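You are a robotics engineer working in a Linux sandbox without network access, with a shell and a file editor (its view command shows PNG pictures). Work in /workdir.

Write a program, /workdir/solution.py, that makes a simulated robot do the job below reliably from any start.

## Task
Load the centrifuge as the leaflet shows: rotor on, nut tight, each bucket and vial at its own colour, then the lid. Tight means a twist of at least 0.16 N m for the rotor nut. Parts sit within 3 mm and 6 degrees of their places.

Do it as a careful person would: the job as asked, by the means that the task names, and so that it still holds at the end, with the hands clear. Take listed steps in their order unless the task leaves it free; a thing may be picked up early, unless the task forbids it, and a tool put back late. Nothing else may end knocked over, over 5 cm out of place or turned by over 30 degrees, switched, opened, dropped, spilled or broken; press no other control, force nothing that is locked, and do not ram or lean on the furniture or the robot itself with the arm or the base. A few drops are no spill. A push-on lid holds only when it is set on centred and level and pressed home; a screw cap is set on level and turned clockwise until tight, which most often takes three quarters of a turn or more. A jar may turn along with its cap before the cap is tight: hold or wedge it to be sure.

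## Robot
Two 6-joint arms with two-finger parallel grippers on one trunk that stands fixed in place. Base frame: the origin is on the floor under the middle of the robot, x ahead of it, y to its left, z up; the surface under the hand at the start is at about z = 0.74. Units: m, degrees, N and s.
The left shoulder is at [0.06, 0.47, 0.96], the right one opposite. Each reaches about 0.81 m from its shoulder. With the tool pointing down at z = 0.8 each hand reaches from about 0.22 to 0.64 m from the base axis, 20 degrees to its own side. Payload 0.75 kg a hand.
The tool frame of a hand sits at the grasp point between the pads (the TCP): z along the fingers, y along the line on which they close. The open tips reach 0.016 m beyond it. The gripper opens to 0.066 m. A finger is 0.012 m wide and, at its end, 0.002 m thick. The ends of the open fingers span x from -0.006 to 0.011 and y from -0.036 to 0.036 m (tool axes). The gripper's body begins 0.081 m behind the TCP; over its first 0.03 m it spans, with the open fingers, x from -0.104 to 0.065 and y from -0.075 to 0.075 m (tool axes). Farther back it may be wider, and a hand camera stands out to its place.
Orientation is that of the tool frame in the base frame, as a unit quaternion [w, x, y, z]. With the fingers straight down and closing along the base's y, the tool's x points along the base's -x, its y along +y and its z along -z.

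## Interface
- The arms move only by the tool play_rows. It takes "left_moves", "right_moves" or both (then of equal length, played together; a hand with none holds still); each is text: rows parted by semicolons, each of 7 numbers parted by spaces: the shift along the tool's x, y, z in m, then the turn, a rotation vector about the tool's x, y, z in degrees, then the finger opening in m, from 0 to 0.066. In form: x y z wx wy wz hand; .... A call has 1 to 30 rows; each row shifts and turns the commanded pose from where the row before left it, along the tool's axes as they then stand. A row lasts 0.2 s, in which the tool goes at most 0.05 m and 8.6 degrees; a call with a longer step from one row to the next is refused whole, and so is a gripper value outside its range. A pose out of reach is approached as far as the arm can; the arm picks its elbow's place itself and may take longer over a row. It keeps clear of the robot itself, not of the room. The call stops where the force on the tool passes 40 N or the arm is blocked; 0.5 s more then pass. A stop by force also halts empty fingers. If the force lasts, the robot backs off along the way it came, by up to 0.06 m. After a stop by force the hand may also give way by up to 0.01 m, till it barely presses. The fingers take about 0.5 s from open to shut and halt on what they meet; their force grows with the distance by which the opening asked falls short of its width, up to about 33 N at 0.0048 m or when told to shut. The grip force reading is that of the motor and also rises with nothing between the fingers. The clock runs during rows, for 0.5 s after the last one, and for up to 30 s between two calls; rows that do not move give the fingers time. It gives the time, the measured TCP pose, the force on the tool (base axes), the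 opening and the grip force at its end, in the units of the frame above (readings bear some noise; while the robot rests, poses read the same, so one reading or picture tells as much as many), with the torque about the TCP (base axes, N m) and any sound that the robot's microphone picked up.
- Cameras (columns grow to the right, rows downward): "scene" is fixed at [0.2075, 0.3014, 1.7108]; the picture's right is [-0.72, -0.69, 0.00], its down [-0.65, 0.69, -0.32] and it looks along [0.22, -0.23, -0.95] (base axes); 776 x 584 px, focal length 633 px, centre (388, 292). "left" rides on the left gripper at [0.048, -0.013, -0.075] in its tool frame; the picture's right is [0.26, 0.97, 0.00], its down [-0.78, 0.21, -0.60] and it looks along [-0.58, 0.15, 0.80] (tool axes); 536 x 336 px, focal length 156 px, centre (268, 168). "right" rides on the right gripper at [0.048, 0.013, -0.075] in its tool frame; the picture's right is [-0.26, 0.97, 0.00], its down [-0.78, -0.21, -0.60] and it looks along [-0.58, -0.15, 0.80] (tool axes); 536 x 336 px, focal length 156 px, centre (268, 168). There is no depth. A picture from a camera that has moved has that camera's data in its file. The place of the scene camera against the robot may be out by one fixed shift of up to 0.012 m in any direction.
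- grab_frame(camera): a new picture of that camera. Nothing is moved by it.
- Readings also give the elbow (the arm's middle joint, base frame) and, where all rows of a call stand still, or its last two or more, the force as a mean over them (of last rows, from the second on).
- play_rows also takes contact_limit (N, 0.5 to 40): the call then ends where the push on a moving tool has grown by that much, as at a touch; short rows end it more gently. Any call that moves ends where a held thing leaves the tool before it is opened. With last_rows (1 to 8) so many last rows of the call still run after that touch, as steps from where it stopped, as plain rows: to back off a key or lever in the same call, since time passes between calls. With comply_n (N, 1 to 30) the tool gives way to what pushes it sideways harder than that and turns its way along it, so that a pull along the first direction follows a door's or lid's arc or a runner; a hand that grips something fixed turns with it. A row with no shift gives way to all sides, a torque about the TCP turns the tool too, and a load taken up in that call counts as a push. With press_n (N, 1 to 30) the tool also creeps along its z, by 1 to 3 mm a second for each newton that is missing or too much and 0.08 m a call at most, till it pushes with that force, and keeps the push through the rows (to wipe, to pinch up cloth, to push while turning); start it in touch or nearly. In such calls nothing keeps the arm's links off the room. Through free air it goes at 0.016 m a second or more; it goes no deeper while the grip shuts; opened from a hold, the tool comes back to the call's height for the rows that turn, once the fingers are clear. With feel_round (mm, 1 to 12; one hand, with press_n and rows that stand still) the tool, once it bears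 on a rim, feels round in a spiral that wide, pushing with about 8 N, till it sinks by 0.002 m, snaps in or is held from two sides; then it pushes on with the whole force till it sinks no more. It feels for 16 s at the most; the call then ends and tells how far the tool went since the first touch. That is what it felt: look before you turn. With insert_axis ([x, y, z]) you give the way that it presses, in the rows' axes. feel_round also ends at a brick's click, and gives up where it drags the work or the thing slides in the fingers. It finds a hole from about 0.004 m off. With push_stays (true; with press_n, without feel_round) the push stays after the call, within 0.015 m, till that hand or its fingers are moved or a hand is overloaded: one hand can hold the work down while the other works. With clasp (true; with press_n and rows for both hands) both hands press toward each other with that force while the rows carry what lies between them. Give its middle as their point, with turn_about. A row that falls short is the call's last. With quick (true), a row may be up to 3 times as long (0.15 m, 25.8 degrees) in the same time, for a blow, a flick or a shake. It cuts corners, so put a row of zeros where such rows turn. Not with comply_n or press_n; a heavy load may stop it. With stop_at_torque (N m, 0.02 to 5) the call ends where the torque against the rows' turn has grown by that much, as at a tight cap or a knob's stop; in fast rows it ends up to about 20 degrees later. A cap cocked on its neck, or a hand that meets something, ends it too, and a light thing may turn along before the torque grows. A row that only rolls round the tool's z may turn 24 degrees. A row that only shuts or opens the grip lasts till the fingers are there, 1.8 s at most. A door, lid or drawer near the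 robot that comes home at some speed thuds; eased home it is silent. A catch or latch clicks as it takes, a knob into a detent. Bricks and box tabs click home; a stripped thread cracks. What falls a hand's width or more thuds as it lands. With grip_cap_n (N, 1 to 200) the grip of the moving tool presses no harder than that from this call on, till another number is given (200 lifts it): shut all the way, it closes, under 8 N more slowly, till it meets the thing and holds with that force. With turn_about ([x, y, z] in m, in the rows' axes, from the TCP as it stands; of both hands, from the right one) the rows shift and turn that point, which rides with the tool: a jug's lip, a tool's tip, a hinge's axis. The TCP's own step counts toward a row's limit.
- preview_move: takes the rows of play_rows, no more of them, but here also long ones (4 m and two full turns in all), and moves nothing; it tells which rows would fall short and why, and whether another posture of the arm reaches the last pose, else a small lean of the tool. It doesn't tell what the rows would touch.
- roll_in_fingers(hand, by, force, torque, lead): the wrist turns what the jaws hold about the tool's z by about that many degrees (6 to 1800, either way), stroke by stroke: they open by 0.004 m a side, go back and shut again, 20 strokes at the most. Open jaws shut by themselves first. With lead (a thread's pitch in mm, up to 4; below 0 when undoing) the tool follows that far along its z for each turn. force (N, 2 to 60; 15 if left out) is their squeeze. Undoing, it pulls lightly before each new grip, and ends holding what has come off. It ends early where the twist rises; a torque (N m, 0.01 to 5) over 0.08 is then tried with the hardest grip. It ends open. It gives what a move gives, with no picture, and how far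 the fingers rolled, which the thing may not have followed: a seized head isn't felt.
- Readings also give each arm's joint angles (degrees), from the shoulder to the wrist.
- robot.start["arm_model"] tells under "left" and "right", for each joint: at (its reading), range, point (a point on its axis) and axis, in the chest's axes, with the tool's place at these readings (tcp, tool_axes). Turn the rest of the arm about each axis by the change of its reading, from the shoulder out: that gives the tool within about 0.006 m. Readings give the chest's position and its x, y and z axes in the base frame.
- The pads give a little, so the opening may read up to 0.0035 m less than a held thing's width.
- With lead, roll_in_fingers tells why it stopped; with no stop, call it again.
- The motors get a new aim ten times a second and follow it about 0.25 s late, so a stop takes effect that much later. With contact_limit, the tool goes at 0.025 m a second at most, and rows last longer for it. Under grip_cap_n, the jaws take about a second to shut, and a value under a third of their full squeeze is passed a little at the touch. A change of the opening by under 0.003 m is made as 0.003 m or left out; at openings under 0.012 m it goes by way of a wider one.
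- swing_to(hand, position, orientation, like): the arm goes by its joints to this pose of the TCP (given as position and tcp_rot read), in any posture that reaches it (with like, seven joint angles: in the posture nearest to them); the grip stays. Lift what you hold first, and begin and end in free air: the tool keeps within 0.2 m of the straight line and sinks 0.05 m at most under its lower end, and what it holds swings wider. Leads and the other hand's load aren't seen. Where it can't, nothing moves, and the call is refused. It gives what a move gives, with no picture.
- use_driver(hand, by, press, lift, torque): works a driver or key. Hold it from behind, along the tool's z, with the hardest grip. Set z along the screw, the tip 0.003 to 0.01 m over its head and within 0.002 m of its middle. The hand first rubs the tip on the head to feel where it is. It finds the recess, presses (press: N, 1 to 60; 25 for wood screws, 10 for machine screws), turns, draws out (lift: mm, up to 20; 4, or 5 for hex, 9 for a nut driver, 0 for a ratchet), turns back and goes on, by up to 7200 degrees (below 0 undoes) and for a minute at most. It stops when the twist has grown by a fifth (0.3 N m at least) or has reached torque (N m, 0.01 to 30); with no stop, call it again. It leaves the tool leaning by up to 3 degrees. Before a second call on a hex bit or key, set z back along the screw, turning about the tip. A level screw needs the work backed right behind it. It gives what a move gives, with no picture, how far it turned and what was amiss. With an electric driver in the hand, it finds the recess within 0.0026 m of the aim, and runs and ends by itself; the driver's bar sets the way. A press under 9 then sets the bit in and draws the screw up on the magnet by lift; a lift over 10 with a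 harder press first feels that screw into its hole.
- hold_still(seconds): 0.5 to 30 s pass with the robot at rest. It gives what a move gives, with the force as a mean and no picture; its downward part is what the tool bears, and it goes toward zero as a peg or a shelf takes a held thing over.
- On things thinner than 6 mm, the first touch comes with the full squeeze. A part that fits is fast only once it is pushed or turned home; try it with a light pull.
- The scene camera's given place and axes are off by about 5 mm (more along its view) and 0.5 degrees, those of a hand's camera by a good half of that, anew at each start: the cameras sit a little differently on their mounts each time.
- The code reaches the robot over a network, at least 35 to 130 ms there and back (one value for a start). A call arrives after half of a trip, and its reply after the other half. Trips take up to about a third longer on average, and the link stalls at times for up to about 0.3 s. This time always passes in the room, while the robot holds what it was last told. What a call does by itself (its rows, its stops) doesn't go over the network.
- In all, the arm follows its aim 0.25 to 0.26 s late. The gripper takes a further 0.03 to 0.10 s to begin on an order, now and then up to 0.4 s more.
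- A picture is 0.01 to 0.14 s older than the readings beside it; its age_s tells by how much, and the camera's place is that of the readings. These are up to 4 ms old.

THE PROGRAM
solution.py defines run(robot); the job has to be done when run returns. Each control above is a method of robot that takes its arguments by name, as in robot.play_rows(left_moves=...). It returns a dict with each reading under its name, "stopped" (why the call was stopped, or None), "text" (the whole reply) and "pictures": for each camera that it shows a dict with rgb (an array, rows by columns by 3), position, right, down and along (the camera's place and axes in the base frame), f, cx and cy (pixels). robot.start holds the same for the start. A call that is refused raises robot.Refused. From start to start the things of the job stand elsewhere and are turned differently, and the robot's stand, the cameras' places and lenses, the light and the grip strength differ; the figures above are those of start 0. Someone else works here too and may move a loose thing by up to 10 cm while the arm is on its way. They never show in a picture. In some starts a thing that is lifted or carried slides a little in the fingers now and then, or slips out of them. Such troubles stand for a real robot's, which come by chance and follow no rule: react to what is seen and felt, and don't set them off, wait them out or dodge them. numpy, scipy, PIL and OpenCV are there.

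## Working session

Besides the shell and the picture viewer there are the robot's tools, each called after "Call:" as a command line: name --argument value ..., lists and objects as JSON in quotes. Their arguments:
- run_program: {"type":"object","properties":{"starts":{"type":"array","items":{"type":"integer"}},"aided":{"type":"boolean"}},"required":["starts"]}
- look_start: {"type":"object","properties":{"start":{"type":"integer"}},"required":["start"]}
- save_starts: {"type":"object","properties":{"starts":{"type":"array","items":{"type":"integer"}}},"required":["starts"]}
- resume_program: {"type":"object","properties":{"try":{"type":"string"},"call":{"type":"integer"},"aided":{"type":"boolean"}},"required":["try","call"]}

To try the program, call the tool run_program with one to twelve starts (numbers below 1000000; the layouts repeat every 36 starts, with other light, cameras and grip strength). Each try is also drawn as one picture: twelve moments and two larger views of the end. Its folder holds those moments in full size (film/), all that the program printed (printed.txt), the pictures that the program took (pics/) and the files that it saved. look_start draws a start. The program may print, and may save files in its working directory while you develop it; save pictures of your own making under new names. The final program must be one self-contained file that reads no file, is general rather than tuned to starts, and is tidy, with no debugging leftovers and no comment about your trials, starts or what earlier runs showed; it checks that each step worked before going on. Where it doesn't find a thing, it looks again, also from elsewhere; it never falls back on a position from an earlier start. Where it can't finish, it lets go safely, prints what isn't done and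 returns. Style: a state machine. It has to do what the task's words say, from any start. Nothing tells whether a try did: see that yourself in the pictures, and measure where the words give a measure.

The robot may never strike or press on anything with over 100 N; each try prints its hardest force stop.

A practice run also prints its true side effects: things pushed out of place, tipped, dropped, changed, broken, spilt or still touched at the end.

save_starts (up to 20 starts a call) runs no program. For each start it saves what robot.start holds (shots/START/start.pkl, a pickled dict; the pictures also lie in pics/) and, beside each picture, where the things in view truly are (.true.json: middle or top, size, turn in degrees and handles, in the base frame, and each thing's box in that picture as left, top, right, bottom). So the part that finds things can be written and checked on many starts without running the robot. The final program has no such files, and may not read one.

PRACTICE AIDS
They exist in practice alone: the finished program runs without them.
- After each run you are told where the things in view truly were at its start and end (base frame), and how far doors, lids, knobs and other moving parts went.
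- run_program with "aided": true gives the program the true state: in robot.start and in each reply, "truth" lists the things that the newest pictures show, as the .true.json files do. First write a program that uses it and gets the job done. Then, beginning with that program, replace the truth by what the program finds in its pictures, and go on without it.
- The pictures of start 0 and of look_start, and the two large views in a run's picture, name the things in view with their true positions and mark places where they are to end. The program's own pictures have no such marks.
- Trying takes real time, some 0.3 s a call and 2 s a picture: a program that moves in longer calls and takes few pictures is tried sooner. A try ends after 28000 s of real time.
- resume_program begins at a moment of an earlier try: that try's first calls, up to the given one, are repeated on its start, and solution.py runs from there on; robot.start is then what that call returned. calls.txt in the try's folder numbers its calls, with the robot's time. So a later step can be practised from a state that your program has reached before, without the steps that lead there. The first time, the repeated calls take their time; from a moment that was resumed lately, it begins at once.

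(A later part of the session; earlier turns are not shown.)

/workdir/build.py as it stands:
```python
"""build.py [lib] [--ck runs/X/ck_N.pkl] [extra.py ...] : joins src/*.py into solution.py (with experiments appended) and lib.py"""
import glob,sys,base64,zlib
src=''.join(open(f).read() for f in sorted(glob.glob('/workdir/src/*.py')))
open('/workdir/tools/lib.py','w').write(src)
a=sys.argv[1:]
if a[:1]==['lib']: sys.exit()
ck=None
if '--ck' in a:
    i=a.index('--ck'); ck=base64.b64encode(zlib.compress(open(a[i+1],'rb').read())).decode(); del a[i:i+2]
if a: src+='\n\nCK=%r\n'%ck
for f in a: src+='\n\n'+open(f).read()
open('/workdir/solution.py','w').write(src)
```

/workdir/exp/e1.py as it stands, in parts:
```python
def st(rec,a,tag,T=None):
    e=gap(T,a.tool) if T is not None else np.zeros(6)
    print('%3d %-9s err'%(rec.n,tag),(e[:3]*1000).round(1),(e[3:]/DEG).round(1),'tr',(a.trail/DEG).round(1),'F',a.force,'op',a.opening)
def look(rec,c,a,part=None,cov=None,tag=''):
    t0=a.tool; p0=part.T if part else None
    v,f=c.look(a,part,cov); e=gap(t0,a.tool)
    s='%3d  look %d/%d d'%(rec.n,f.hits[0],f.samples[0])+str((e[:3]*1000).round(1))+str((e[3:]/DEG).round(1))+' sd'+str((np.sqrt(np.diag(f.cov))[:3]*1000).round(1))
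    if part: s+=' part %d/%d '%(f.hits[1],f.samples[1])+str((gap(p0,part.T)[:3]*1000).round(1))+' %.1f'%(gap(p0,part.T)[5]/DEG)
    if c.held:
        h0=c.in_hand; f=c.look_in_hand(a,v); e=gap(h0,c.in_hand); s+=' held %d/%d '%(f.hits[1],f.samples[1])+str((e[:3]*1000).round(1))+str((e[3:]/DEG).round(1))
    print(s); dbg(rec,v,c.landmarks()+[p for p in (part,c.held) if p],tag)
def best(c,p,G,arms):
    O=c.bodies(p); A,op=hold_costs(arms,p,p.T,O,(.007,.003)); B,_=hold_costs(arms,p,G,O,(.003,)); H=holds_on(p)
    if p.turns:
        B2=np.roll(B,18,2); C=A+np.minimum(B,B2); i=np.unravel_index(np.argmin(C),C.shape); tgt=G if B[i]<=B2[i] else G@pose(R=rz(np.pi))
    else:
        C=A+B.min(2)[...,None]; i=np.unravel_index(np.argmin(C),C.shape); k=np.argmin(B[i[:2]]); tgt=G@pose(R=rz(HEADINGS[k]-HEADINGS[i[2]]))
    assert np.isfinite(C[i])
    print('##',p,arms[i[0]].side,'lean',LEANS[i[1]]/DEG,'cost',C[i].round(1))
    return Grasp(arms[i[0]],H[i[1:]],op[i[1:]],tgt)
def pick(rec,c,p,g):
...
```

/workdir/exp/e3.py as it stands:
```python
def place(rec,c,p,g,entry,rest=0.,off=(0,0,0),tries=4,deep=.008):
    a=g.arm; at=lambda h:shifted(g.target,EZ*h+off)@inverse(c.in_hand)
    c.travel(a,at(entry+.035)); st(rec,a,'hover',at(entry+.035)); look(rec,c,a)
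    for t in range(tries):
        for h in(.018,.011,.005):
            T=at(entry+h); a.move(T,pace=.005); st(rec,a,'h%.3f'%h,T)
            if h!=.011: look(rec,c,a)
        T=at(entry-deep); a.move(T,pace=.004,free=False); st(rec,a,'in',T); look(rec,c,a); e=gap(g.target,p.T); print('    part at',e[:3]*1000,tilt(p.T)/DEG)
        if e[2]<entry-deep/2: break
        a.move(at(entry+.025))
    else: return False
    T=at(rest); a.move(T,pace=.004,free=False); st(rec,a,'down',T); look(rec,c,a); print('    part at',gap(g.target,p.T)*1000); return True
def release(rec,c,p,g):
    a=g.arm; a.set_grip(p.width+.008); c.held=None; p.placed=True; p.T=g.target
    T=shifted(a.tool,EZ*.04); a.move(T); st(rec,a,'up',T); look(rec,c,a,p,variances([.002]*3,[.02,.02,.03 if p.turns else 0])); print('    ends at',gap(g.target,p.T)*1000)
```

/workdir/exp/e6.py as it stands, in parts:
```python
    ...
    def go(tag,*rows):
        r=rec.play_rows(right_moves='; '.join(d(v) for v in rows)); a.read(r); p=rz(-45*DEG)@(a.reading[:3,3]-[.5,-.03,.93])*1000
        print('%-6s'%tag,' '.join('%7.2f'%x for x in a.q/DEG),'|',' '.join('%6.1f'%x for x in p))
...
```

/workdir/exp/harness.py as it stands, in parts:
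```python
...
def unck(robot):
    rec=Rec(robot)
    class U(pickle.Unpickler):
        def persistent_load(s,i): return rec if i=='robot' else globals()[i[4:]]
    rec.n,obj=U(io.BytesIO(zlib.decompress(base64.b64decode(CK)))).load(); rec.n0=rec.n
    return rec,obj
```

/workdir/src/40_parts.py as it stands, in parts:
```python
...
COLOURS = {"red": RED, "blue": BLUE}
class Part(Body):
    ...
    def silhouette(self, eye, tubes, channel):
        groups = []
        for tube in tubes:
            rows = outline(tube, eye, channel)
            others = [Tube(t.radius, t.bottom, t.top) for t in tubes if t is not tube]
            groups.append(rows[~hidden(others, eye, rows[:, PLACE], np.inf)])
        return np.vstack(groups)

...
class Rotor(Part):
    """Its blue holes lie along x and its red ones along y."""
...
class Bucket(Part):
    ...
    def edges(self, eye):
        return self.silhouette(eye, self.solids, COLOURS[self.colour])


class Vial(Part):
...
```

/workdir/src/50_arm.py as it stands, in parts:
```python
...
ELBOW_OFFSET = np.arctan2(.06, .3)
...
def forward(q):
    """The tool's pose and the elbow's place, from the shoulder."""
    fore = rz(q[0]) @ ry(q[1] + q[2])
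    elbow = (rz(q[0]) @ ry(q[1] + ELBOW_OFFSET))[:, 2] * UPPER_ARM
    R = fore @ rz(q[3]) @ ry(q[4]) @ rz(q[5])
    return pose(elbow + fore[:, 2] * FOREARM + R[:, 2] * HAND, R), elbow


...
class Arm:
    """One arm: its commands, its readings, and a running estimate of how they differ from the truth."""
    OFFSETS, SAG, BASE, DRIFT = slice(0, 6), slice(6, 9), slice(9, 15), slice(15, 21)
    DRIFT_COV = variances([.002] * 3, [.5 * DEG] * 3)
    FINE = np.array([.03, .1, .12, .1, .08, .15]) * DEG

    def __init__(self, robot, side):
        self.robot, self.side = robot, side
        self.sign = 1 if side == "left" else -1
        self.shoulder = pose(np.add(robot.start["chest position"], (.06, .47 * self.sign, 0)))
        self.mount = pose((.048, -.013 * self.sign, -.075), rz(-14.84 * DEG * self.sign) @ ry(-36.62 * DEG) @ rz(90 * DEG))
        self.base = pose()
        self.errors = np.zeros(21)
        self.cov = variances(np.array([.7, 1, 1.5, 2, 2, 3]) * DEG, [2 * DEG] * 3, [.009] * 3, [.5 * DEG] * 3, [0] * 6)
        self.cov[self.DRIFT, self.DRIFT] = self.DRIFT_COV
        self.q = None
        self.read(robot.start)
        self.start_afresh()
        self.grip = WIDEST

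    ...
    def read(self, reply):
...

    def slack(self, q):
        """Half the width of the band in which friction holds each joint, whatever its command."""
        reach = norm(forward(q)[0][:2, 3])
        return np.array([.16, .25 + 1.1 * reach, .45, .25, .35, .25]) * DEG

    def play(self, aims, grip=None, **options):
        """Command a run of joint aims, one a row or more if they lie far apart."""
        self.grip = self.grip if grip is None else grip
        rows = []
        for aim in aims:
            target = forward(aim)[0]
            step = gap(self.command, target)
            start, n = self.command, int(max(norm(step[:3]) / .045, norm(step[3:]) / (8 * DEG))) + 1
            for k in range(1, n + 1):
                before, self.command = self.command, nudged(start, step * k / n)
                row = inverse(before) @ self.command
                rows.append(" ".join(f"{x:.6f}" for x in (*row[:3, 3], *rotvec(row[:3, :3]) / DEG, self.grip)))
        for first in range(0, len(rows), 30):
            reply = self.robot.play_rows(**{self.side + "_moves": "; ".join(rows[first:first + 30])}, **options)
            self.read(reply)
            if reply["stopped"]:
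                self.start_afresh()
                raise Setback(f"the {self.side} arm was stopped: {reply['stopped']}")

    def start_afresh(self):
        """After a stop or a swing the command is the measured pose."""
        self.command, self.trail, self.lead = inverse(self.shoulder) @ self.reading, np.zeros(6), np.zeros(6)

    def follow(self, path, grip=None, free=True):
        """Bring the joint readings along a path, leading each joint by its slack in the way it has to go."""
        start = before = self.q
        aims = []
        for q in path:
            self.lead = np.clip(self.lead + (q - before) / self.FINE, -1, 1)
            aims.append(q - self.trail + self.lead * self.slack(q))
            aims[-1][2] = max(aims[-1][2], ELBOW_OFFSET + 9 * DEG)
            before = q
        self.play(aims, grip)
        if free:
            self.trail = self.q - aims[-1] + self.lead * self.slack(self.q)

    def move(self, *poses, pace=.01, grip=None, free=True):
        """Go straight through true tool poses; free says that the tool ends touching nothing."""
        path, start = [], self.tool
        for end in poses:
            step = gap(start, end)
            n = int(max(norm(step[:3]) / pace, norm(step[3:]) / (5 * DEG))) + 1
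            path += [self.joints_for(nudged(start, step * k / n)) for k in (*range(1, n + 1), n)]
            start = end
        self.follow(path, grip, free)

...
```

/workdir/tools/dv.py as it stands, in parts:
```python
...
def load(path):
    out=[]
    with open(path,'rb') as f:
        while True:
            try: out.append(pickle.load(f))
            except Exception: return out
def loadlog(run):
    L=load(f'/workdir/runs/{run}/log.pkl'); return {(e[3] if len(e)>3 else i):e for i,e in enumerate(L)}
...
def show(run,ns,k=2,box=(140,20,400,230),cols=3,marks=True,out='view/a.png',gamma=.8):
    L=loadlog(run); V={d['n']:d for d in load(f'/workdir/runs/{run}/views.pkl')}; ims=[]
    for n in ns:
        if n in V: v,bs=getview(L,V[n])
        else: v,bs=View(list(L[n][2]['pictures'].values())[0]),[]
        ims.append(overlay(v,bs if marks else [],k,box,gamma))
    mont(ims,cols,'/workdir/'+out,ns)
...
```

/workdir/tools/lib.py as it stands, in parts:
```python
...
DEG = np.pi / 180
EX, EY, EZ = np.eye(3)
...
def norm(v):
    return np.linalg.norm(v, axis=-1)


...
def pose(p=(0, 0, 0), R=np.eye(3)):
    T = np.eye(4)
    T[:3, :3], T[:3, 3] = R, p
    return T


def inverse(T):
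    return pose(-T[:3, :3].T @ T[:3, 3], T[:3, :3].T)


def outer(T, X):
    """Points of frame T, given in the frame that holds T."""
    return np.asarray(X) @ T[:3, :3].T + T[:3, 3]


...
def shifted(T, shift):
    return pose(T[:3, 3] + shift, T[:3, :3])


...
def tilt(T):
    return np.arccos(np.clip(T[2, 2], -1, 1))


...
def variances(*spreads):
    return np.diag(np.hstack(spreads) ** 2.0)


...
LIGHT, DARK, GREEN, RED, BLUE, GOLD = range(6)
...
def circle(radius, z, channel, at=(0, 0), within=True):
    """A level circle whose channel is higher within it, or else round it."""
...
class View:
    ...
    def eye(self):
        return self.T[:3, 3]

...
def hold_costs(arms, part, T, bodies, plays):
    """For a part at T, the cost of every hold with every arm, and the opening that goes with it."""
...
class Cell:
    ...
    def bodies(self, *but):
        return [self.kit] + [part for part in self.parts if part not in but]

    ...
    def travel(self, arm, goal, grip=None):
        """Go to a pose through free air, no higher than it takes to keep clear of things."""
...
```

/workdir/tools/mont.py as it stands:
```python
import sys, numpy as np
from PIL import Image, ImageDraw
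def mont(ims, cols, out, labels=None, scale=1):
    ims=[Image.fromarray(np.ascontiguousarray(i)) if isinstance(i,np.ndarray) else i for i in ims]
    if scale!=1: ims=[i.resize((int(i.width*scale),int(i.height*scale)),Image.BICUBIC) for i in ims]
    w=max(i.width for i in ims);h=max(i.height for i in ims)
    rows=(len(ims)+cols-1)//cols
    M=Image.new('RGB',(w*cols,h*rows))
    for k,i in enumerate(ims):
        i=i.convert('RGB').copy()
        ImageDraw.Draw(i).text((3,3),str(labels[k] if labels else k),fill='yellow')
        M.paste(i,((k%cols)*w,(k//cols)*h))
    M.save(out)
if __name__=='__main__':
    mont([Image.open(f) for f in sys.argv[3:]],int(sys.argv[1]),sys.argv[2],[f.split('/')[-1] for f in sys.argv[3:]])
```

```bash
cd /workdir && cat runs/013_start7/printed.txt
```

```text
A        45.09   41.57   57.25   -0.20   56.60    0.20 |    1.3    0.4  -13.3
A        45.10   41.58   56.58   -0.20   57.12    0.20 |    2.3    0.5   -9.7
A        45.11   41.61   56.81   -0.20   56.85    0.20 |    2.3    0.6  -11.1
A        45.11   41.60   56.84   -0.20   56.88    0.20 |    2.1    0.6  -11.3
A        45.09   41.60   56.47   -0.20   57.10    0.20 |    2.8    0.4   -9.1
A        45.10   41.60   56.97   -0.20   56.81    0.20 |    1.8    0.5  -12.0
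B        45.18   41.60   56.79   -0.21   56.81    0.30 |    2.5    1.3  -10.8
B        45.21   41.60   56.75   -0.30   56.79    0.30 |    2.7    1.4  -10.6
B        45.19   41.63   56.87   -0.30   56.89    0.30 |    1.9    1.2  -11.8
B        45.19   41.63   56.77   -0.30   57.19    0.20 |    1.3    1.2  -11.5
B        45.22   41.64   56.67   -0.39   57.29    0.30 |    1.4    1.3  -11.1
B        45.19   41.63   56.20   -0.40   57.53    0.30 |    2.5    0.9   -8.3
C        45.22   41.63   56.43   -0.39   57.36    0.30 |    2.1    1.3   -9.6
C        45.22   41.64   56.44   -0.39   57.26    0.30 |    2.4    1.3   -9.6
C        45.23   41.67   56.43   -0.39   57.38    0.30 |    2.1    1.3  -10.0
C        45.21   41.68   56.52   -0.40   57.37    0.30 |    1.7    1.1  -10.7
C        45.20   41.67   56.29   -0.40   57.53    0.20 |    2.1    1.0   -9.3
C        45.21   41.68   56.14   -0.40   57.59    0.20 |    2.5    1.1   -8.5
D        45.22   41.70   56.42   -0.40   57.56    0.20 |    1.5    1.2  -10.5
D        45.22   41.68   56.36   -0.39   57.61    0.30 |    1.6    1.3  -10.0
D        45.22   41.90   55.54   -0.40   57.88    0.30 |    3.7    1.2   -7.3
D        45.23   41.90   56.26   -0.39   57.49    0.30 |    2.2    1.3  -11.5
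D        45.21   41.93   55.86   -0.40   57.68    0.20 |    3.1    1.1   -9.5
D        45.25   41.91   56.33   -0.39   57.46    0.20 |    2.0    1.6  -12.1
E        45.24   41.92   56.34   -0.39   57.47    0.20 |    1.9    1.5  -12.3
E        45.24   41.88   56.45   -0.39   57.39    0.20 |    1.8    1.5  -12.5
E        45.22   41.90   56.45   -0.40   57.38    0.20 |    1.8    1.2  -12.7
E        45.22   41.91   56.47   -0.40   57.40    0.20 |    1.6    1.2  -12.9
E        45.22   41.92   56.47   -0.40   57.40    0.20 |    1.6    1.2  -13.0
E        45.21   41.93   56.48   -0.40   57.40    0.20 |    1.6    1.1  -13.2
F        45.21   41.92   56.49   -0.40   57.42    0.20 |    1.5    1.1  -13.2
F        45.21   41.92   56.48   -0.40   57.41    0.20 |    1.6    1.1  -13.1
F        45.21   41.92   56.47   -0.40   57.49    0.20 |    1.3    1.1  -13.2
F        45.21   41.92   56.46   -0.40   57.48    0.20 |    1.4    1.1  -13.1
F        45.21   41.97   56.20   -0.40   57.65    0.20 |    1.8    1.1  -12.2
F        45.22   41.99   56.15   -0.40   57.69    0.30 |    1.9    1.2  -12.1
G        45.22   42.00   56.13   -0.40   57.67    0.30 |    2.1    1.2  -12.1
G        45.22   42.02   56.13   -0.40   57.66    0.30 |    2.1    1.2  -12.3
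G        45.22   42.03   56.23   -0.39   57.16    0.30 |    3.3    1.3  -12.3
G        45.22   42.05   56.24   -0.39   57.06    0.30 |    3.5    1.3  -12.4
G        45.23   42.02   56.34   -0.39   56.87    0.30 |    3.7    1.3  -12.5
G        45.23   42.05   56.32   -0.39   56.88    0.30 |    3.7    1.3  -12.8
G        45.22   42.06   56.32   -0.39   56.77    0.30 |    4.1    1.3  -12.7
G        45.23   42.07   56.71   -0.39   56.46    0.30 |    3.5    1.4  -14.9
```

```bash
cd /workdir && python - <<'E'
p='src/50_arm.py'; s=open(p).read()
a=s.index('    def slack(self, q):'); b=s.index('    def play(self')
s=s[:a]+'''    def friction_terms(self, q):
        """How each joint's reading less its aim depends on its bias and on its slack."""
        widths = np.array([.14, .25 + 1.1 * norm(forward(q)[0][:2, 3]), .45, .12, .15, .1]) * DEG
        return np.c_[np.ones(6), -self.lead * widths]

'''+s[b:]
a=s.index('    def start_afresh'); b=s.index('    def move(self')
s=s[:a]+'''    def start_afresh(self):
        """After a stop or a swing the command is the measured pose."""
        self.command, self.lead = inverse(self.shoulder) @ self.reading, np.zeros(6)
        self.friction_cov[:, 0, 0] += self.SCATTER ** 2

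    def follow(self, path, grip=None, free=True):
        """Bring the joint readings along a path, leading each joint by its slack in the way it has to go."""
        before, aims, way = self.q, [], abs(path[-1] - self.q).max()
        for q in path:
            self.lead = np.clip(self.lead + (q - before) / self.FINE, -1, 1)
            terms = self.friction_terms(q)
            aims.append(q - (terms * self.friction).sum(1))
            aims[-1][2] = max(aims[-1][2], ELBOW_OFFSET + 9 * DEG)
            before = q
        self.play(aims, grip)
        self.friction_cov[:, 0, 0] += (self.WANDER * (min(way, .6) + .08)) ** 2
        if free:
            spread = np.einsum("jab,jb->ja", self.friction_cov, terms)
            gain = spread / ((spread * terms).sum(1) + (self.SCATTER * (1 + 2 * min(way, .5))) ** 2)[:, None]
            self.friction += gain * (self.q - aims[-1] - (terms * self.friction).sum(1))[:, None]
            self.friction[:, 1] = np.clip(self.friction[:, 1], .2, 2.2)
            self.friction_cov -= gain[:, :, None] * spread[:, None]

'''+s[b:]
s=s.replace('''    FINE = np.array([.03, .1, .12, .1, .08, .15]) * DEG
''','''    # For each joint: its finest step, the scatter of its stops, and how fast its bias changes on the way.
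    FINE = np.array([.03, .1, .12, .1, .08, .15]) * DEG
    SCATTER = np.array([.04, .2, .3, .22, .25, .2]) * DEG
    WANDER = np.array([.12, 1, 1, .9, .8, .6]) * DEG
''')
s=s.replace('''        self.q = None
''','''        self.friction = np.c_[np.zeros(6), np.ones(6)]
        self.friction_cov = np.array([variances(3 * scatter, .35) for scatter in self.SCATTER])
        self.q = None
''')
open(p,'w').write(s)
p='src/40_parts.py'; s=open(p).read()
s=s.replace('''        return self.silhouette(eye, self.solids, COLOURS[self.colour])

''','''        rows = [self.silhouette(eye, self.solids, COLOURS[self.colour])]
        return np.vstack(rows + [circle(.009, self.height, DARK)] * int(eye[2] > self.height))

''')
open(p,'w').write(s)
p='exp/e1.py'; s=open(p).read()
s=s.replace("(a.trail/DEG).round(1)","(a.friction[:,0]/DEG).round(1),a.friction[:3,1].round(1)").replace("def best(c,p,G,arms):","def best(c,p,G,arms,up=0):").replace("hold_costs(arms,p,G,O,(.003,))","hold_costs(arms,p,shifted(G,EZ*up),O,(.003,))")
s=s.replace("    if c.held:\n","    if c.held and c.held is not part:\n")
open(p,'w').write(s)
p='exp/e3.py'; s=open(p).read()
s=s.replace("at(entry+.035)); look(rec,c,a)\n","at(entry+.035)); look(rec,c,a)\n    if hasattr(g.target,'x'): pass\n")
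open(p,'w').write(s)
E
cat > exp/e5.py <<'E'
def get(c,k,col=None): return [p for p in c.parts if p.kind==k and p.colour==col and not p.placed]
def stage(rec,c,p,G):
    S=pose((-.125,0,0)); g=None
    good=[a for a in c.arms if np.isfinite(hold_costs([a],p,shifted(G,EZ*.005),c.bodies(p),(.003,))[0]).any()]
    g=best(c,p,S,c.arms,.001); pick(rec,c,p,g); a=g.arm; at=lambda h:shifted(g.target,EZ*h)@inverse(c.in_hand)
    c.travel(a,at(.03)); look(rec,c,a); a.move(at(.01)); a.move(at(-.001),pace=.004,free=False); st(rec,a,'set',at(0)); release(rec,c,p,g); p.placed=False
def run(robot):
    rec,(c,p,g)=unck(robot); rotor=c.parts[0]
    for a in c.arms:
        if not hasattr(a,'friction'): a.friction=np.c_[a.trail,np.ones(6)]; a.friction_cov=np.array([variances(3*s,.35) for s in a.SCATTER])
    for kind,z,entry,up in (('bucket',.066,.035,.005),('vial',.069,.043,.003)):
      for col,at in Rotor.holes:
        look(rec,c,c.active,rotor,variances([.0003,.0003,.0001],[0,0,.04]))
        G=pose((*outer(rotor.T,[*at,0])[:2],z))
        if any(q.placed and q.kind==kind and norm(q.T[:2,3]-G[:2,3])<.01 for q in c.parts): continue
        for t,p in enumerate(get(c,kind,col)*2):
            if t==len(get(c,kind,col)): stage(rec,c,p,G)
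            try: g=best(c,p,G,c.arms,up)
            except AssertionError: print('no plan',p,at); continue
            pick(rec,c,p,g); ok=place(rec,c,p,g,entry,up,tries=4)
            if not ok: print('FAILED'); return
            release(rec,c,p,g); ck(rec,(c,p,g)); break
E
python build.py --ck runs/012_start7/ck_295.pkl exp/harness.py exp/e1.py exp/e3.py exp/e5.py
```

```text
(no output)
```

Call:
resume_program --try "012_start7" --call 295 --aided true

```text
start 7: the program ran to its end; ended at 661 s after 46 calls; force stops 0; side effects: cf bucket blue0 is still touched; picture: runs/014_start7/film.png
truly, at the start (base frame, m): white centrifuge middle [0.467, 0.05, 0.814], turned -90.0 degrees; rotor middle [0.564, -0.171, 0.762], turned -138.0 degrees; red bucket middle [0.415, -0.11, 0.773], turned 90.0 degrees; red vial middle [0.383, 0.198, 0.78], turned 90.0 degrees; red bucket middle [0.29, -0.233, 0.773], turned 130.0 degrees; red vial middle [0.273, 0.203, 0.77], turned 4.0 degrees; blue bucket middle [0.365, -0.205, 0.773], turned 149.0 degrees; blue vial middle [0.309, 0.244, 0.78], turned -160.0 degrees; blue bucket middle [0.326, -0.064, 0.773], turned -100.0 degrees; blue vial middle [0.39, 0.299, 0.78], turned 106.0 degrees; centrifuge lid middle [0.545, 0.288, 0.778], turned -60.0 degrees; rotor nut middle [0.304, 0.365, 0.748], turned 115.0 degrees; green kit board middle [0.445, 0.05, 0.758], turned -90.0 degrees; sample label middle [0.536, -0.335, 0.815], turned -90.0 degrees; label feeder middle [0.571, -0.335, 0.777], turned -90.0 degrees
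truly, at the end (base frame, m): white centrifuge middle [0.467, 0.05, 0.814], turned -90.0 degrees; rotor middle [0.48, 0.051, 0.854], turned -92.0 degrees; red bucket middle [0.415, -0.11, 0.773], turned 90.0 degrees; red bucket middle [0.29, -0.233, 0.773], turned 130.0 degrees; red vial middle [0.273, 0.203, 0.77], turned 4.0 degrees; blue bucket middle [0.511, 0.049, 0.899], turned -150.0 degrees; blue vial middle [0.309, 0.244, 0.78], turned -160.0 degrees; blue bucket middle [0.44, 0.053, 0.839], turned -110.0 degrees; blue vial middle [0.39, 0.299, 0.78], turned 106.0 degrees; centrifuge lid middle [0.545, 0.288, 0.778], turned -60.0 degrees; rotor nut middle [0.48, 0.05, 0.874], turned -113.0 degrees; green kit board middle [0.445, 0.05, 0.758], turned -90.0 degrees; centrifuge leaflet middle [0.806, 0.08, 0.873], turned -85.0 degrees; brown mailer left front ear middle [0.318, -0.505, 0.741], turned to -0.0 degrees (shut 90.0, open 0.0); brown mailer left wall top middle [0.415, -0.465, 0.741], turned to 0.0 degrees (shut 90.0, open 0.0); brown mailer left inner wall middle [0.415, -0.431, 0.741], turned to 0.0 degrees (shut 90.0, open 0.0)
truly, parts that move: brown mailer left front ear turns from 90 (shut) to 0 (open) degrees: -0 at the start, -0 to -0 on the way, -0 at the end; brown mailer left wall top turns from 90 (shut) to 0 (open) degrees: 0 at the start, 0 to 0 on the way, 0 at the end; brown mailer left inner wall turns from 90 (shut) to 0 (open) degrees: 0 at the start, 0 to 0 on the way, 0 at the end
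/96 [-0.4 -0.1  0.6][ 0.  -0.4 -0.1]
320 h0.011    err [-0.2 -0.8 -0.7] [-0.2  0.   0.2] tr [-0.1  1.  -0.5  0.2  0.8  0.2] [0.8 1.1 0.8] F [-6.6  8.3  1.4] op 0.0274
321 h0.005    err [ 0.3  0.4 -0. ] [0.2 0.1 0.2] tr [-0.1  1.1 -0.5  0.1  0.9  0.3] [0.8 1.1 0.9] F [-0.1 -1.1  3. ] op 0.0274
322  look 293/425 d[-0.4 -0.1  0.3][ 0.  -0.   0.1] sd[0.1 0.2 0.1] held 45/86 [ 0.2  0.2 -0.1][-0.   0.4  0. ]
323 in        err [ 1.5 -0.3  6.1] [ 0.5 -0.5 -0.3] tr [-0.1  1.1 -0.5  0.1  0.9  0.3] [0.8 1.1 0.9] F [-2.   1.3  8. ] op 0.0275
324  look 292/431 d[ 0.3  0.  -0.1][-0.  -0.1 -0. ] sd[0.1 0.2 0.1] held 33/76 [-0.1 -0.5 -0.5][ 0.2  0.5 -0.2]
    part at [ 1.98 -0.4  33.53] 0.2102260903870336
326 h0.018    err [-0.6 -0.2  0.3] [-0.1  0.1 -0. ] tr [-0.1  0.9 -0.5  0.2  0.7  0.2] [0.8 1.  0.9] F [-0.4 -0.2  3. ] op 0.0275
327  look 270/407 d[-0.1 -0.1 -0.2][ 0.   0.1 -0.2] sd[0.2 0.3 0.2] held 66/97 [ 0.3  0.4 -0.1][-0.1  0.5  0.1]
328 h0.011    err [-0.5  1.5 -1.9] [0.4 0.4 0.2] tr [-0.1  1.  -0.5  0.1  0.8  0.3] [0.8 1.  0.9] F [ 0.5 -0.6  3.4] op 0.0275
329 h0.005    err [-0.2  0.3 -0.2] [ 0.1  0.2 -0.1] tr [-0.1  1.  -0.4 -0.   0.8  0.4] [0.8 1.  0.9] F [-0.2 -1.1  3.3] op 0.0275
330  look 283/426 d[-0.1 -0.2  0.2][ 0.1 -0.   0.1] sd[0.1 0.2 0.1] held 45/85 [ 0.   0.1 -0.3][-0.   0.6  0. ]
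331 in        err [ 1.5 -0.9  6.5] [ 0.4 -0.6 -0.6] tr [-0.1  1.  -0.4 -0.   0.8  0.4] [0.8 1.  0.9] F [-0.5  0.1  8.3] op 0.0275
332  look 281/419 d[0.1 0.  0.1][-0.1 -0.1  0. ] sd[0.1 0.2 0.1] held 43/75 [ 0.2 -0.2 -0.4][ 0.1  0.9 -0.1]
    part at [ 1.79 -0.93 33.92] 0.20765096854990217
334 h0.018    err [ 1.2 -0.6  0.1] [0.  0.  0.2] tr [-0.1  1.3 -0.9 -0.1  0.9  0.6] [0.9 1.  0.9] F [ 0.5 -0.2  3.1] op 0.0275
335  look 258/394 d[ 0.  -0.2 -0.2][ 0.1  0.  -0.1] sd[0.2 0.3 0.2] held 72/97 [-0.4  0.4  0. ][-0.2  0.8  0.2]
336 h0.011    err [-0.3  1.  -1.9] [ 0.2  0.2 -0.1] tr [-0.   1.3 -0.8 -0.1  0.8  0.6] [0.9 1.  0.9] F [ 1.3 -2.   2.5] op 0.0275
337 h0.005    err [-0.3  0.6  0.4] [ 0.2  0.2 -0.2] tr [-0.   1.2 -0.7 -0.2  0.8  0.8] [0.9 1.1 0.9] F [-0.8  0.9  3.1] op 0.0275
338  look 267/423 d[0.2 0.2 0.2][0.  0.  0.1] sd[0.1 0.2 0.1] held 46/85 [ 0.2 -0.  -0.5][ 0.   0.9 -0. ]
339 in        err [2. 0. 8.] [ 0.1 -1.  -0.5] tr [-0.   1.2 -0.7 -0.2  0.8  0.8] [0.9 1.1 0.9] F [-2.3  4.5  8. ] op 0.0275
340  look 301/419 d[-0.3  0.2 -0.3][-0.1 -0.1 -0. ] sd[0.1 0.2 0.1] held 22/49 [ 0.1 -0.2 -0.2][ 0.1  0.5 -0.1]
    part at [ 2.35 -0.17 35.04] 0.7011707903974629
FAILED
```

```bash
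cd /workdir && head -32 runs/014_start7/printed.txt | cut -c1-220; python -c "
import sys; sys.path.insert(0,'tools')
from dv import *
show('014_start7',[308,311,314,316,322,324,335,340],k=3,box=(190,50,350,200),cols=4)
L=loadlog('014_start7'); V={d['n']:d for d in load('runs/014_start7/views.pkl')}
for n in V:
    t=[t for t in L[n][2]['truth'] if 'blue bucket' in t['name'] and t['centre'][2]>.85 and t['centre'][0]>.46]
    if t: print(n,t[0]['centre'],t[0]['tilt'],[(outer(b[2],[0,0,.023])*1000+[445,50.5,750]).round(1) for b in V[n]['bodies'] if b[0]=='Bucket'])
"
```

```text
296  look 327/386 d[-0.  -0.1 -0.1][ 0.  0. -0.] sd[0.2 0.2 0.2] part 273/318 [0.2 0.1 0.1] -2.7
## blue bucket left lean 52.5 cost 6.8
298  look 139/165 d[-0.3  0.7  1. ][-0.2  0.  -0.4] sd[0.5 0.4 0.5] part 72/109 [ 0.8 -2.  -0.1] 0.0
299 above     err [-0.3  0.1 -0.1] [-0.1  0.1  0.1] tr [ 0.2  1.6 -1.3  0.6  1.5 -0. ] [0.9 0.9 1.1] F [-6.5 15.5  4.3] op 0.0427
300  look 154/186 d[ 0.8 -0.3 -0.4][-0.2  0.  -0. ] sd[0.2 0.3 0.2] part 65/105 [ 1.6 -0.9  0. ] -0.0
301 down      err [-0.2 -1.   0.5] [ 0.1 -0.5 -0.3] tr [ 0.2  1.6 -1.5  0.7  1.6  0.1] [1.  0.9 1.1] F [-5.8 16.5  4.4] op 0.0427
302  look 148/186 d[ 0.4 -0.4 -0.3][ 0. -0.  0.] sd[0.2 0.3 0.2] part 48/98 [ 0.5 -0.1  0.4] 0.0
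303 down2     err [-0.1  0.9 -4.2] [0.2 0.3 0. ] tr [ 0.2  1.8 -1.5  0.6  1.6  0.2] [0.9 1.  1.1] F [  5.2 -14.8  -7.9] op 0.0427
304 shut      err [ 0.1  1.1 -3.9] [0.  0.3 0. ] tr [ 0.2  1.8 -1.5  0.6  1.6  0.2] [0.9 1.  1.1] F [  7.9 -21.   -2. ] op 0.0275
305  look 157/196 d[ 0.3  0.1 -0.1][ 0.1 -0.1  0. ] sd[0.2 0.2 0.2] part 25/79 [ 1.2 -0.9  0.3] -0.0
    hold err [-4.87 -0.1  -0.74 -1.31 -3.19  3.39]
306 lift      err [-1.1  1.3 -3.9] [0.6 0.3 0.1] tr [ 0.2  1.9 -1.5  0.6  1.7  0.2] [0.9 1.1 1.1] F [  8.2 -17.2  -5.5] op 0.0275
307  look 154/188 d[-0.3 -0.2  0.3][-0.1  0.   0.1] sd[0.3 0.3 0.3] held 54/113 [-0.8  0.3  1.2][ 0.1 -0.8 -0.1]
308 hover     err [-3.8 -0.2  0.9] [-0.4  0.3 -0.6] tr [ 0.1  1.2 -0.7  0.4  1.2  0.2] [0.9 1.1 1. ] F [ 0.4 -1.7  4.3] op 0.0275
309  look 237/363 d[ 0.1 -1.3 -0.6][ 0.  -0.1 -0.3] sd[0.3 0.4 0.3] held 60/112 [-0.8 -0.7  1.2][ 0.3 -1.3 -0.4]
310 h0.018    err [-2.1 -2.4 -0.3] [-0.1 -0.  -0.5] tr [-0.   1.1 -0.6  0.4  0.9  0.1] [1.  1.1 1.1] F [-7.2  8.1  1.7] op 0.0275
311  look 275/419 d[-0.3  0.2 -0.1][ 0.  -0.1  0.1] sd[0.2 0.3 0.2] held 48/97 [-0.   0.3  0.5][-0.1 -0.4  0.2]
312 h0.011    err [-0.5 -1.8 -0.2] [-0.4  0.2 -0.1] tr [-0.   1.1 -0.6  0.2  0.9  0.1] [1.  1.1 1.1] F [-7.1 10.9  0.4] op 0.0275
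313 h0.005    err [-0.8  0.8 -0.4] [-0.   0.3 -0.2] tr [-0.   1.  -0.5  0.1  0.8  0.3] [1.  1.1 1. ] F [-1.9  3.3  3. ] op 0.0275
314  look 262/429 d[0.3 0.1 0. ][ 0.  -0.   0.1] sd[0.1 0.2 0.2] held 36/85 [0.  0.4 0.1][-0.1  0.2  0.1]
315 in        err [1.1 1.  6.4] [ 0.3 -0.4 -0.4] tr [-0.   1.  -0.5  0.1  0.8  0.3] [1.  1.1 1. ] F [-0.1  0.5  7.7] op 0.0274
316  look 280/435 d[-0.3 -0.2  0.1][ 0.1 -0.1 -0. ] sd[0.1 0.2 0.1] held 29/76 [ 0.5  0.1 -0.4][ 0.   0.6 -0. ]
    part at [ 0.59  1.13 33.51] 0.3176554215773241
318 h0.018    err [-1.4  0.3 -1.8] [ 0.3  0.1 -0.2] tr [-0.1  1.  -0.4  0.2  0.8  0.3] [0.7 1.1 0.9] F [ 0.1 -1.9  2.5] op 0.0274
319  look 255/411 d[ 0.4 -0.  -0.2][ 0.   0.  -0.1] sd[0.2 0.3 0.2] held 68/96 [-0.4 -0.1  0.6][ 0.  -0.4 -0.1]
320 h0.011    err [-0.2 -0.8 -0.7] [-0.2  0.   0.2] tr [-0.1  1.  -0.5  0.2  0.8  0.2] [0.8 1.1 0.8] F [-6.6  8.3  1.4] op 0.0274
321 h0.005    err [ 0.3  0.4 -0. ] [0.2 0.1 0.2] tr [-0.1  1.1 -0.5  0.1  0.9  0.3] [0.8 1.1 0.9] F [-0.1 -1.1  3. ] op 0.0274
322  look 293/425 d[-0.4 -0.1  0.3][ 0.  -0.   0.1] sd[0.1 0.2 0.1] held 45/86 [ 0.2  0.2 -0.1][-0.   0.4  0. ]
323 in        err [ 1.5 -0.3  6.1] [ 0.5 -0.5 -0.3] tr [-0.1  1.1 -0.5  0.1  0.9  0.3] [0.8 1.1 0.9] F [-2.   1.3  8. ] op 0.0275
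324  look 292/431 d[ 0.3  0.  -0.1][-0.  -0.1 -0. ] sd[0.1 0.2 0.1] held 33/76 [-0.1 -0.5 -0.5][ 0.2  0.5 -0.2]
    part at [ 1.98 -0.4  33.53] 0.2102260903870336
326 h0.018    err [-0.6 -0.2  0.3] [-0.1  0.1 -0. ] tr [-0.1  0.9 -0.5  0.2  0.7  0.2] [0.8 1.  0.9] F [-0.4 -0.2  3. ] op 0.0275Traceback (most recent call last):
  File "<string>", line 4, in <module>
    show('014_start7',[308,311,314,316,322,324,335,340],k=3,box=(190,50,350,200),cols=4)
    ~~~~^^^^^^^^^^^^^^^^^^^^^^^^^^^^^^^^^^^^^^^^^^^^^^^^^^^^^^^^^^^^^^^^^^^^^^^^^^^^^^^^
  File "/workdir/tools/dv.py", line 58, in show
    else: v,bs=View(list(L[n][2]['pictures'].values())[0]),[]
                    ~~~~~~~~~~~~~~~~~~~~~~~~~~~~~~~~~~^^^
IndexError: list index out of range
```

View /workdir/view/a.png

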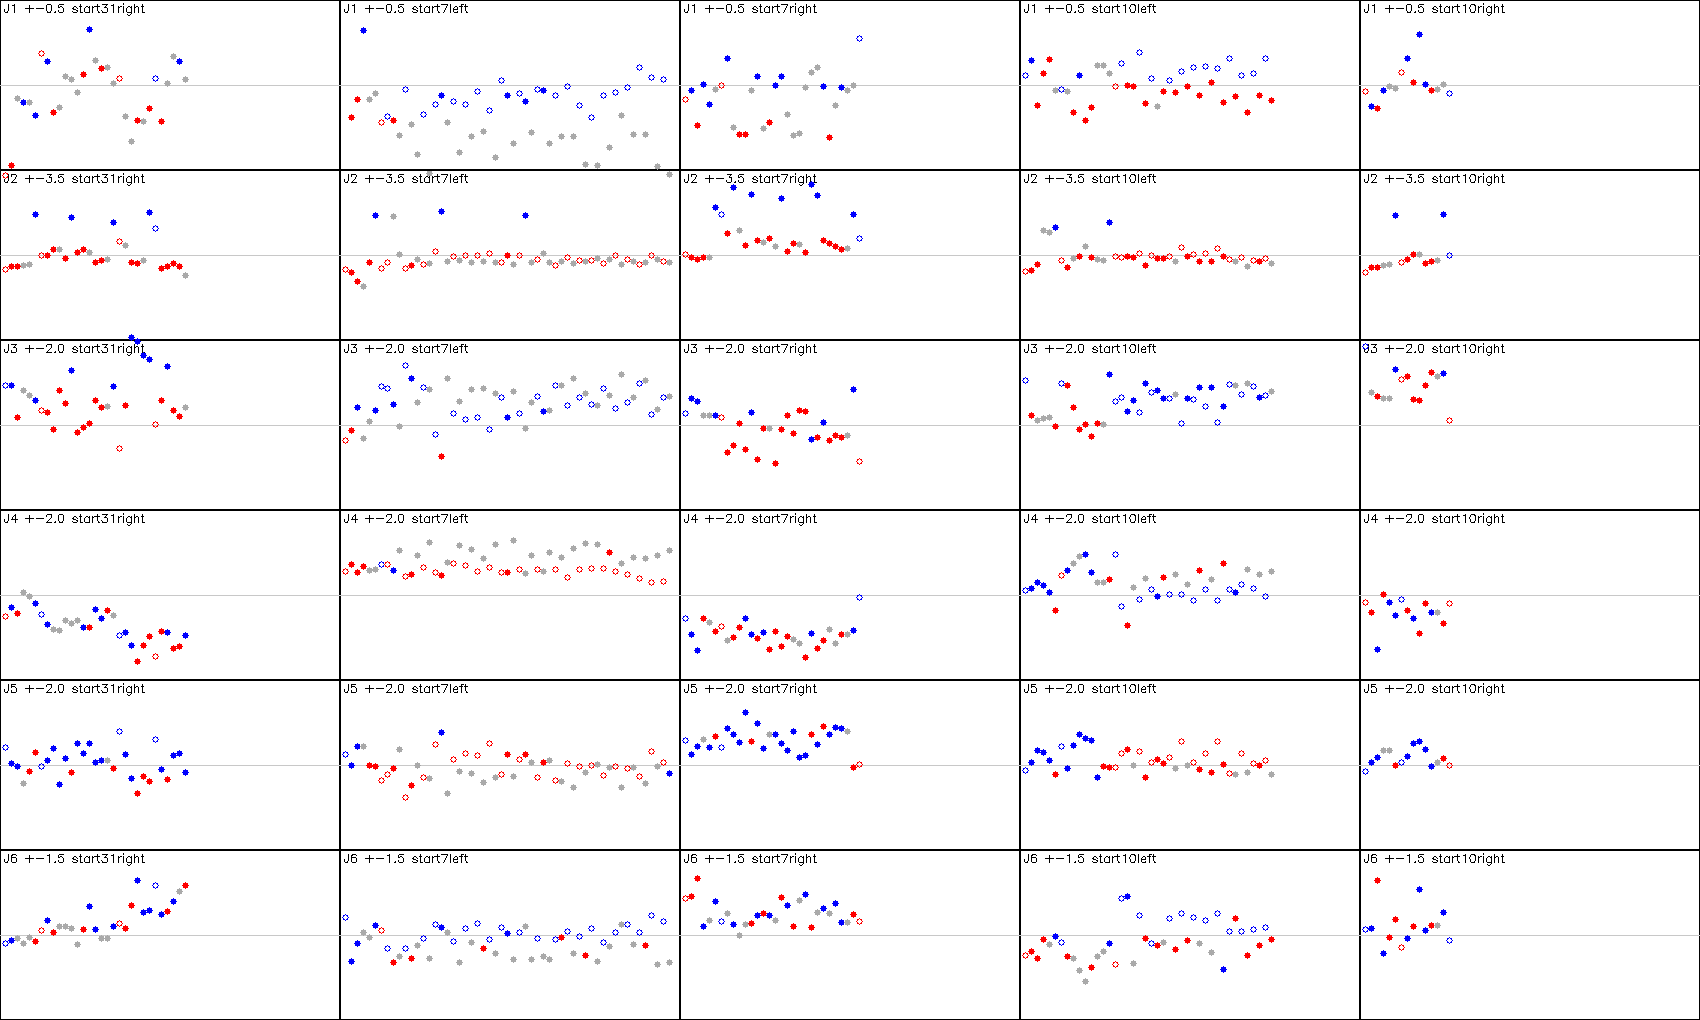

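```bash
cd /workdir && python -c "
import sys; sys.path.insert(0,'tools')
from dv import *
show('014_start7',[298,302,307,309,314,316,335,340],k=3,box=(190,50,350,200),cols=4)
L=loadlog('014_start7'); V={d['n']:d for d in load('runs/014_start7/views.pkl')}
for n in V:
    t=[t for t in L[n][2]['truth'] if 'blue bucket' in t['name'] and norm(np.array(t['centre'])-[.44,.053,.839])>.01]
    if t: print(n,t[0]['centre'],t[0]['tilt'],[((outer(b[2],[0,0,.023])*1000+[445,50.5,750]).round(1),round(tilt(b[2])/DEG,1)) for b in V[n]['bodies'] if b[0]=='Bucket'])
"
```

```text
296 [0.365, -0.205, 0.773] 0 []
298 [0.365, -0.205, 0.773] 0 [(array([ 366.3, -206.5,  772.9]), np.float64(0.0))]
300 [0.365, -0.205, 0.773] 0 [(array([ 367.9, -207.5,  772.9]), np.float64(0.0))]
302 [0.365, -0.205, 0.773] 0 [(array([ 368.4, -207.6,  773.3]), np.float64(0.0))]
305 [0.366, -0.204, 0.773] 3 [(array([ 369.6, -208.5,  773.6]), np.float64(0.0))]
307 [0.365, -0.203, 0.815] 3 [(array([ 368.9, -207.9,  814.8]), np.float64(0.2))]
309 [0.51, 0.047, 0.909] 4 [(array([516.9,  45.9, 909.2]), np.float64(1.4))]
311 [0.511, 0.047, 0.891] 3 [(array([517.7,  46.2, 891.4]), np.float64(0.5))]
314 [0.512, 0.05, 0.879] 4 [(array([519.3,  49.5, 878.4]), np.float64(0.5))]
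316 [0.513, 0.05, 0.873] 4 [(array([520.4,  49.2, 872.5]), np.float64(0.3))]
319 [0.512, 0.049, 0.89] 4 [(array([519.3,  48.5, 890. ]), np.float64(0.4))]
322 [0.512, 0.049, 0.88] 4 [(array([519.5,  48.9, 879.2]), np.float64(0.6))]
324 [0.514, 0.048, 0.873] 5 [(array([521.7,  47.7, 872.5]), np.float64(0.2))]
327 [0.511, 0.049, 0.892] 5 [(array([518.9,  48.2, 892. ]), np.float64(0.6))]
330 [0.512, 0.049, 0.879] 5 [(array([519.3,  48.4, 879.2]), np.float64(0.7))]
332 [0.514, 0.048, 0.873] 4 [(array([521.6,  47.2, 872.9]), np.float64(0.2))]
335 [0.513, 0.048, 0.891] 4 [(array([521.6,  47.7, 892.2]), np.float64(1.0))]
338 [0.511, 0.049, 0.879] 3 [(array([519.3,  49.1, 879.7]), np.float64(1.1))]
340 [0.513, 0.049, 0.873] 2 [(array([521.8,  48.1, 874. ]), np.float64(0.7))]
```

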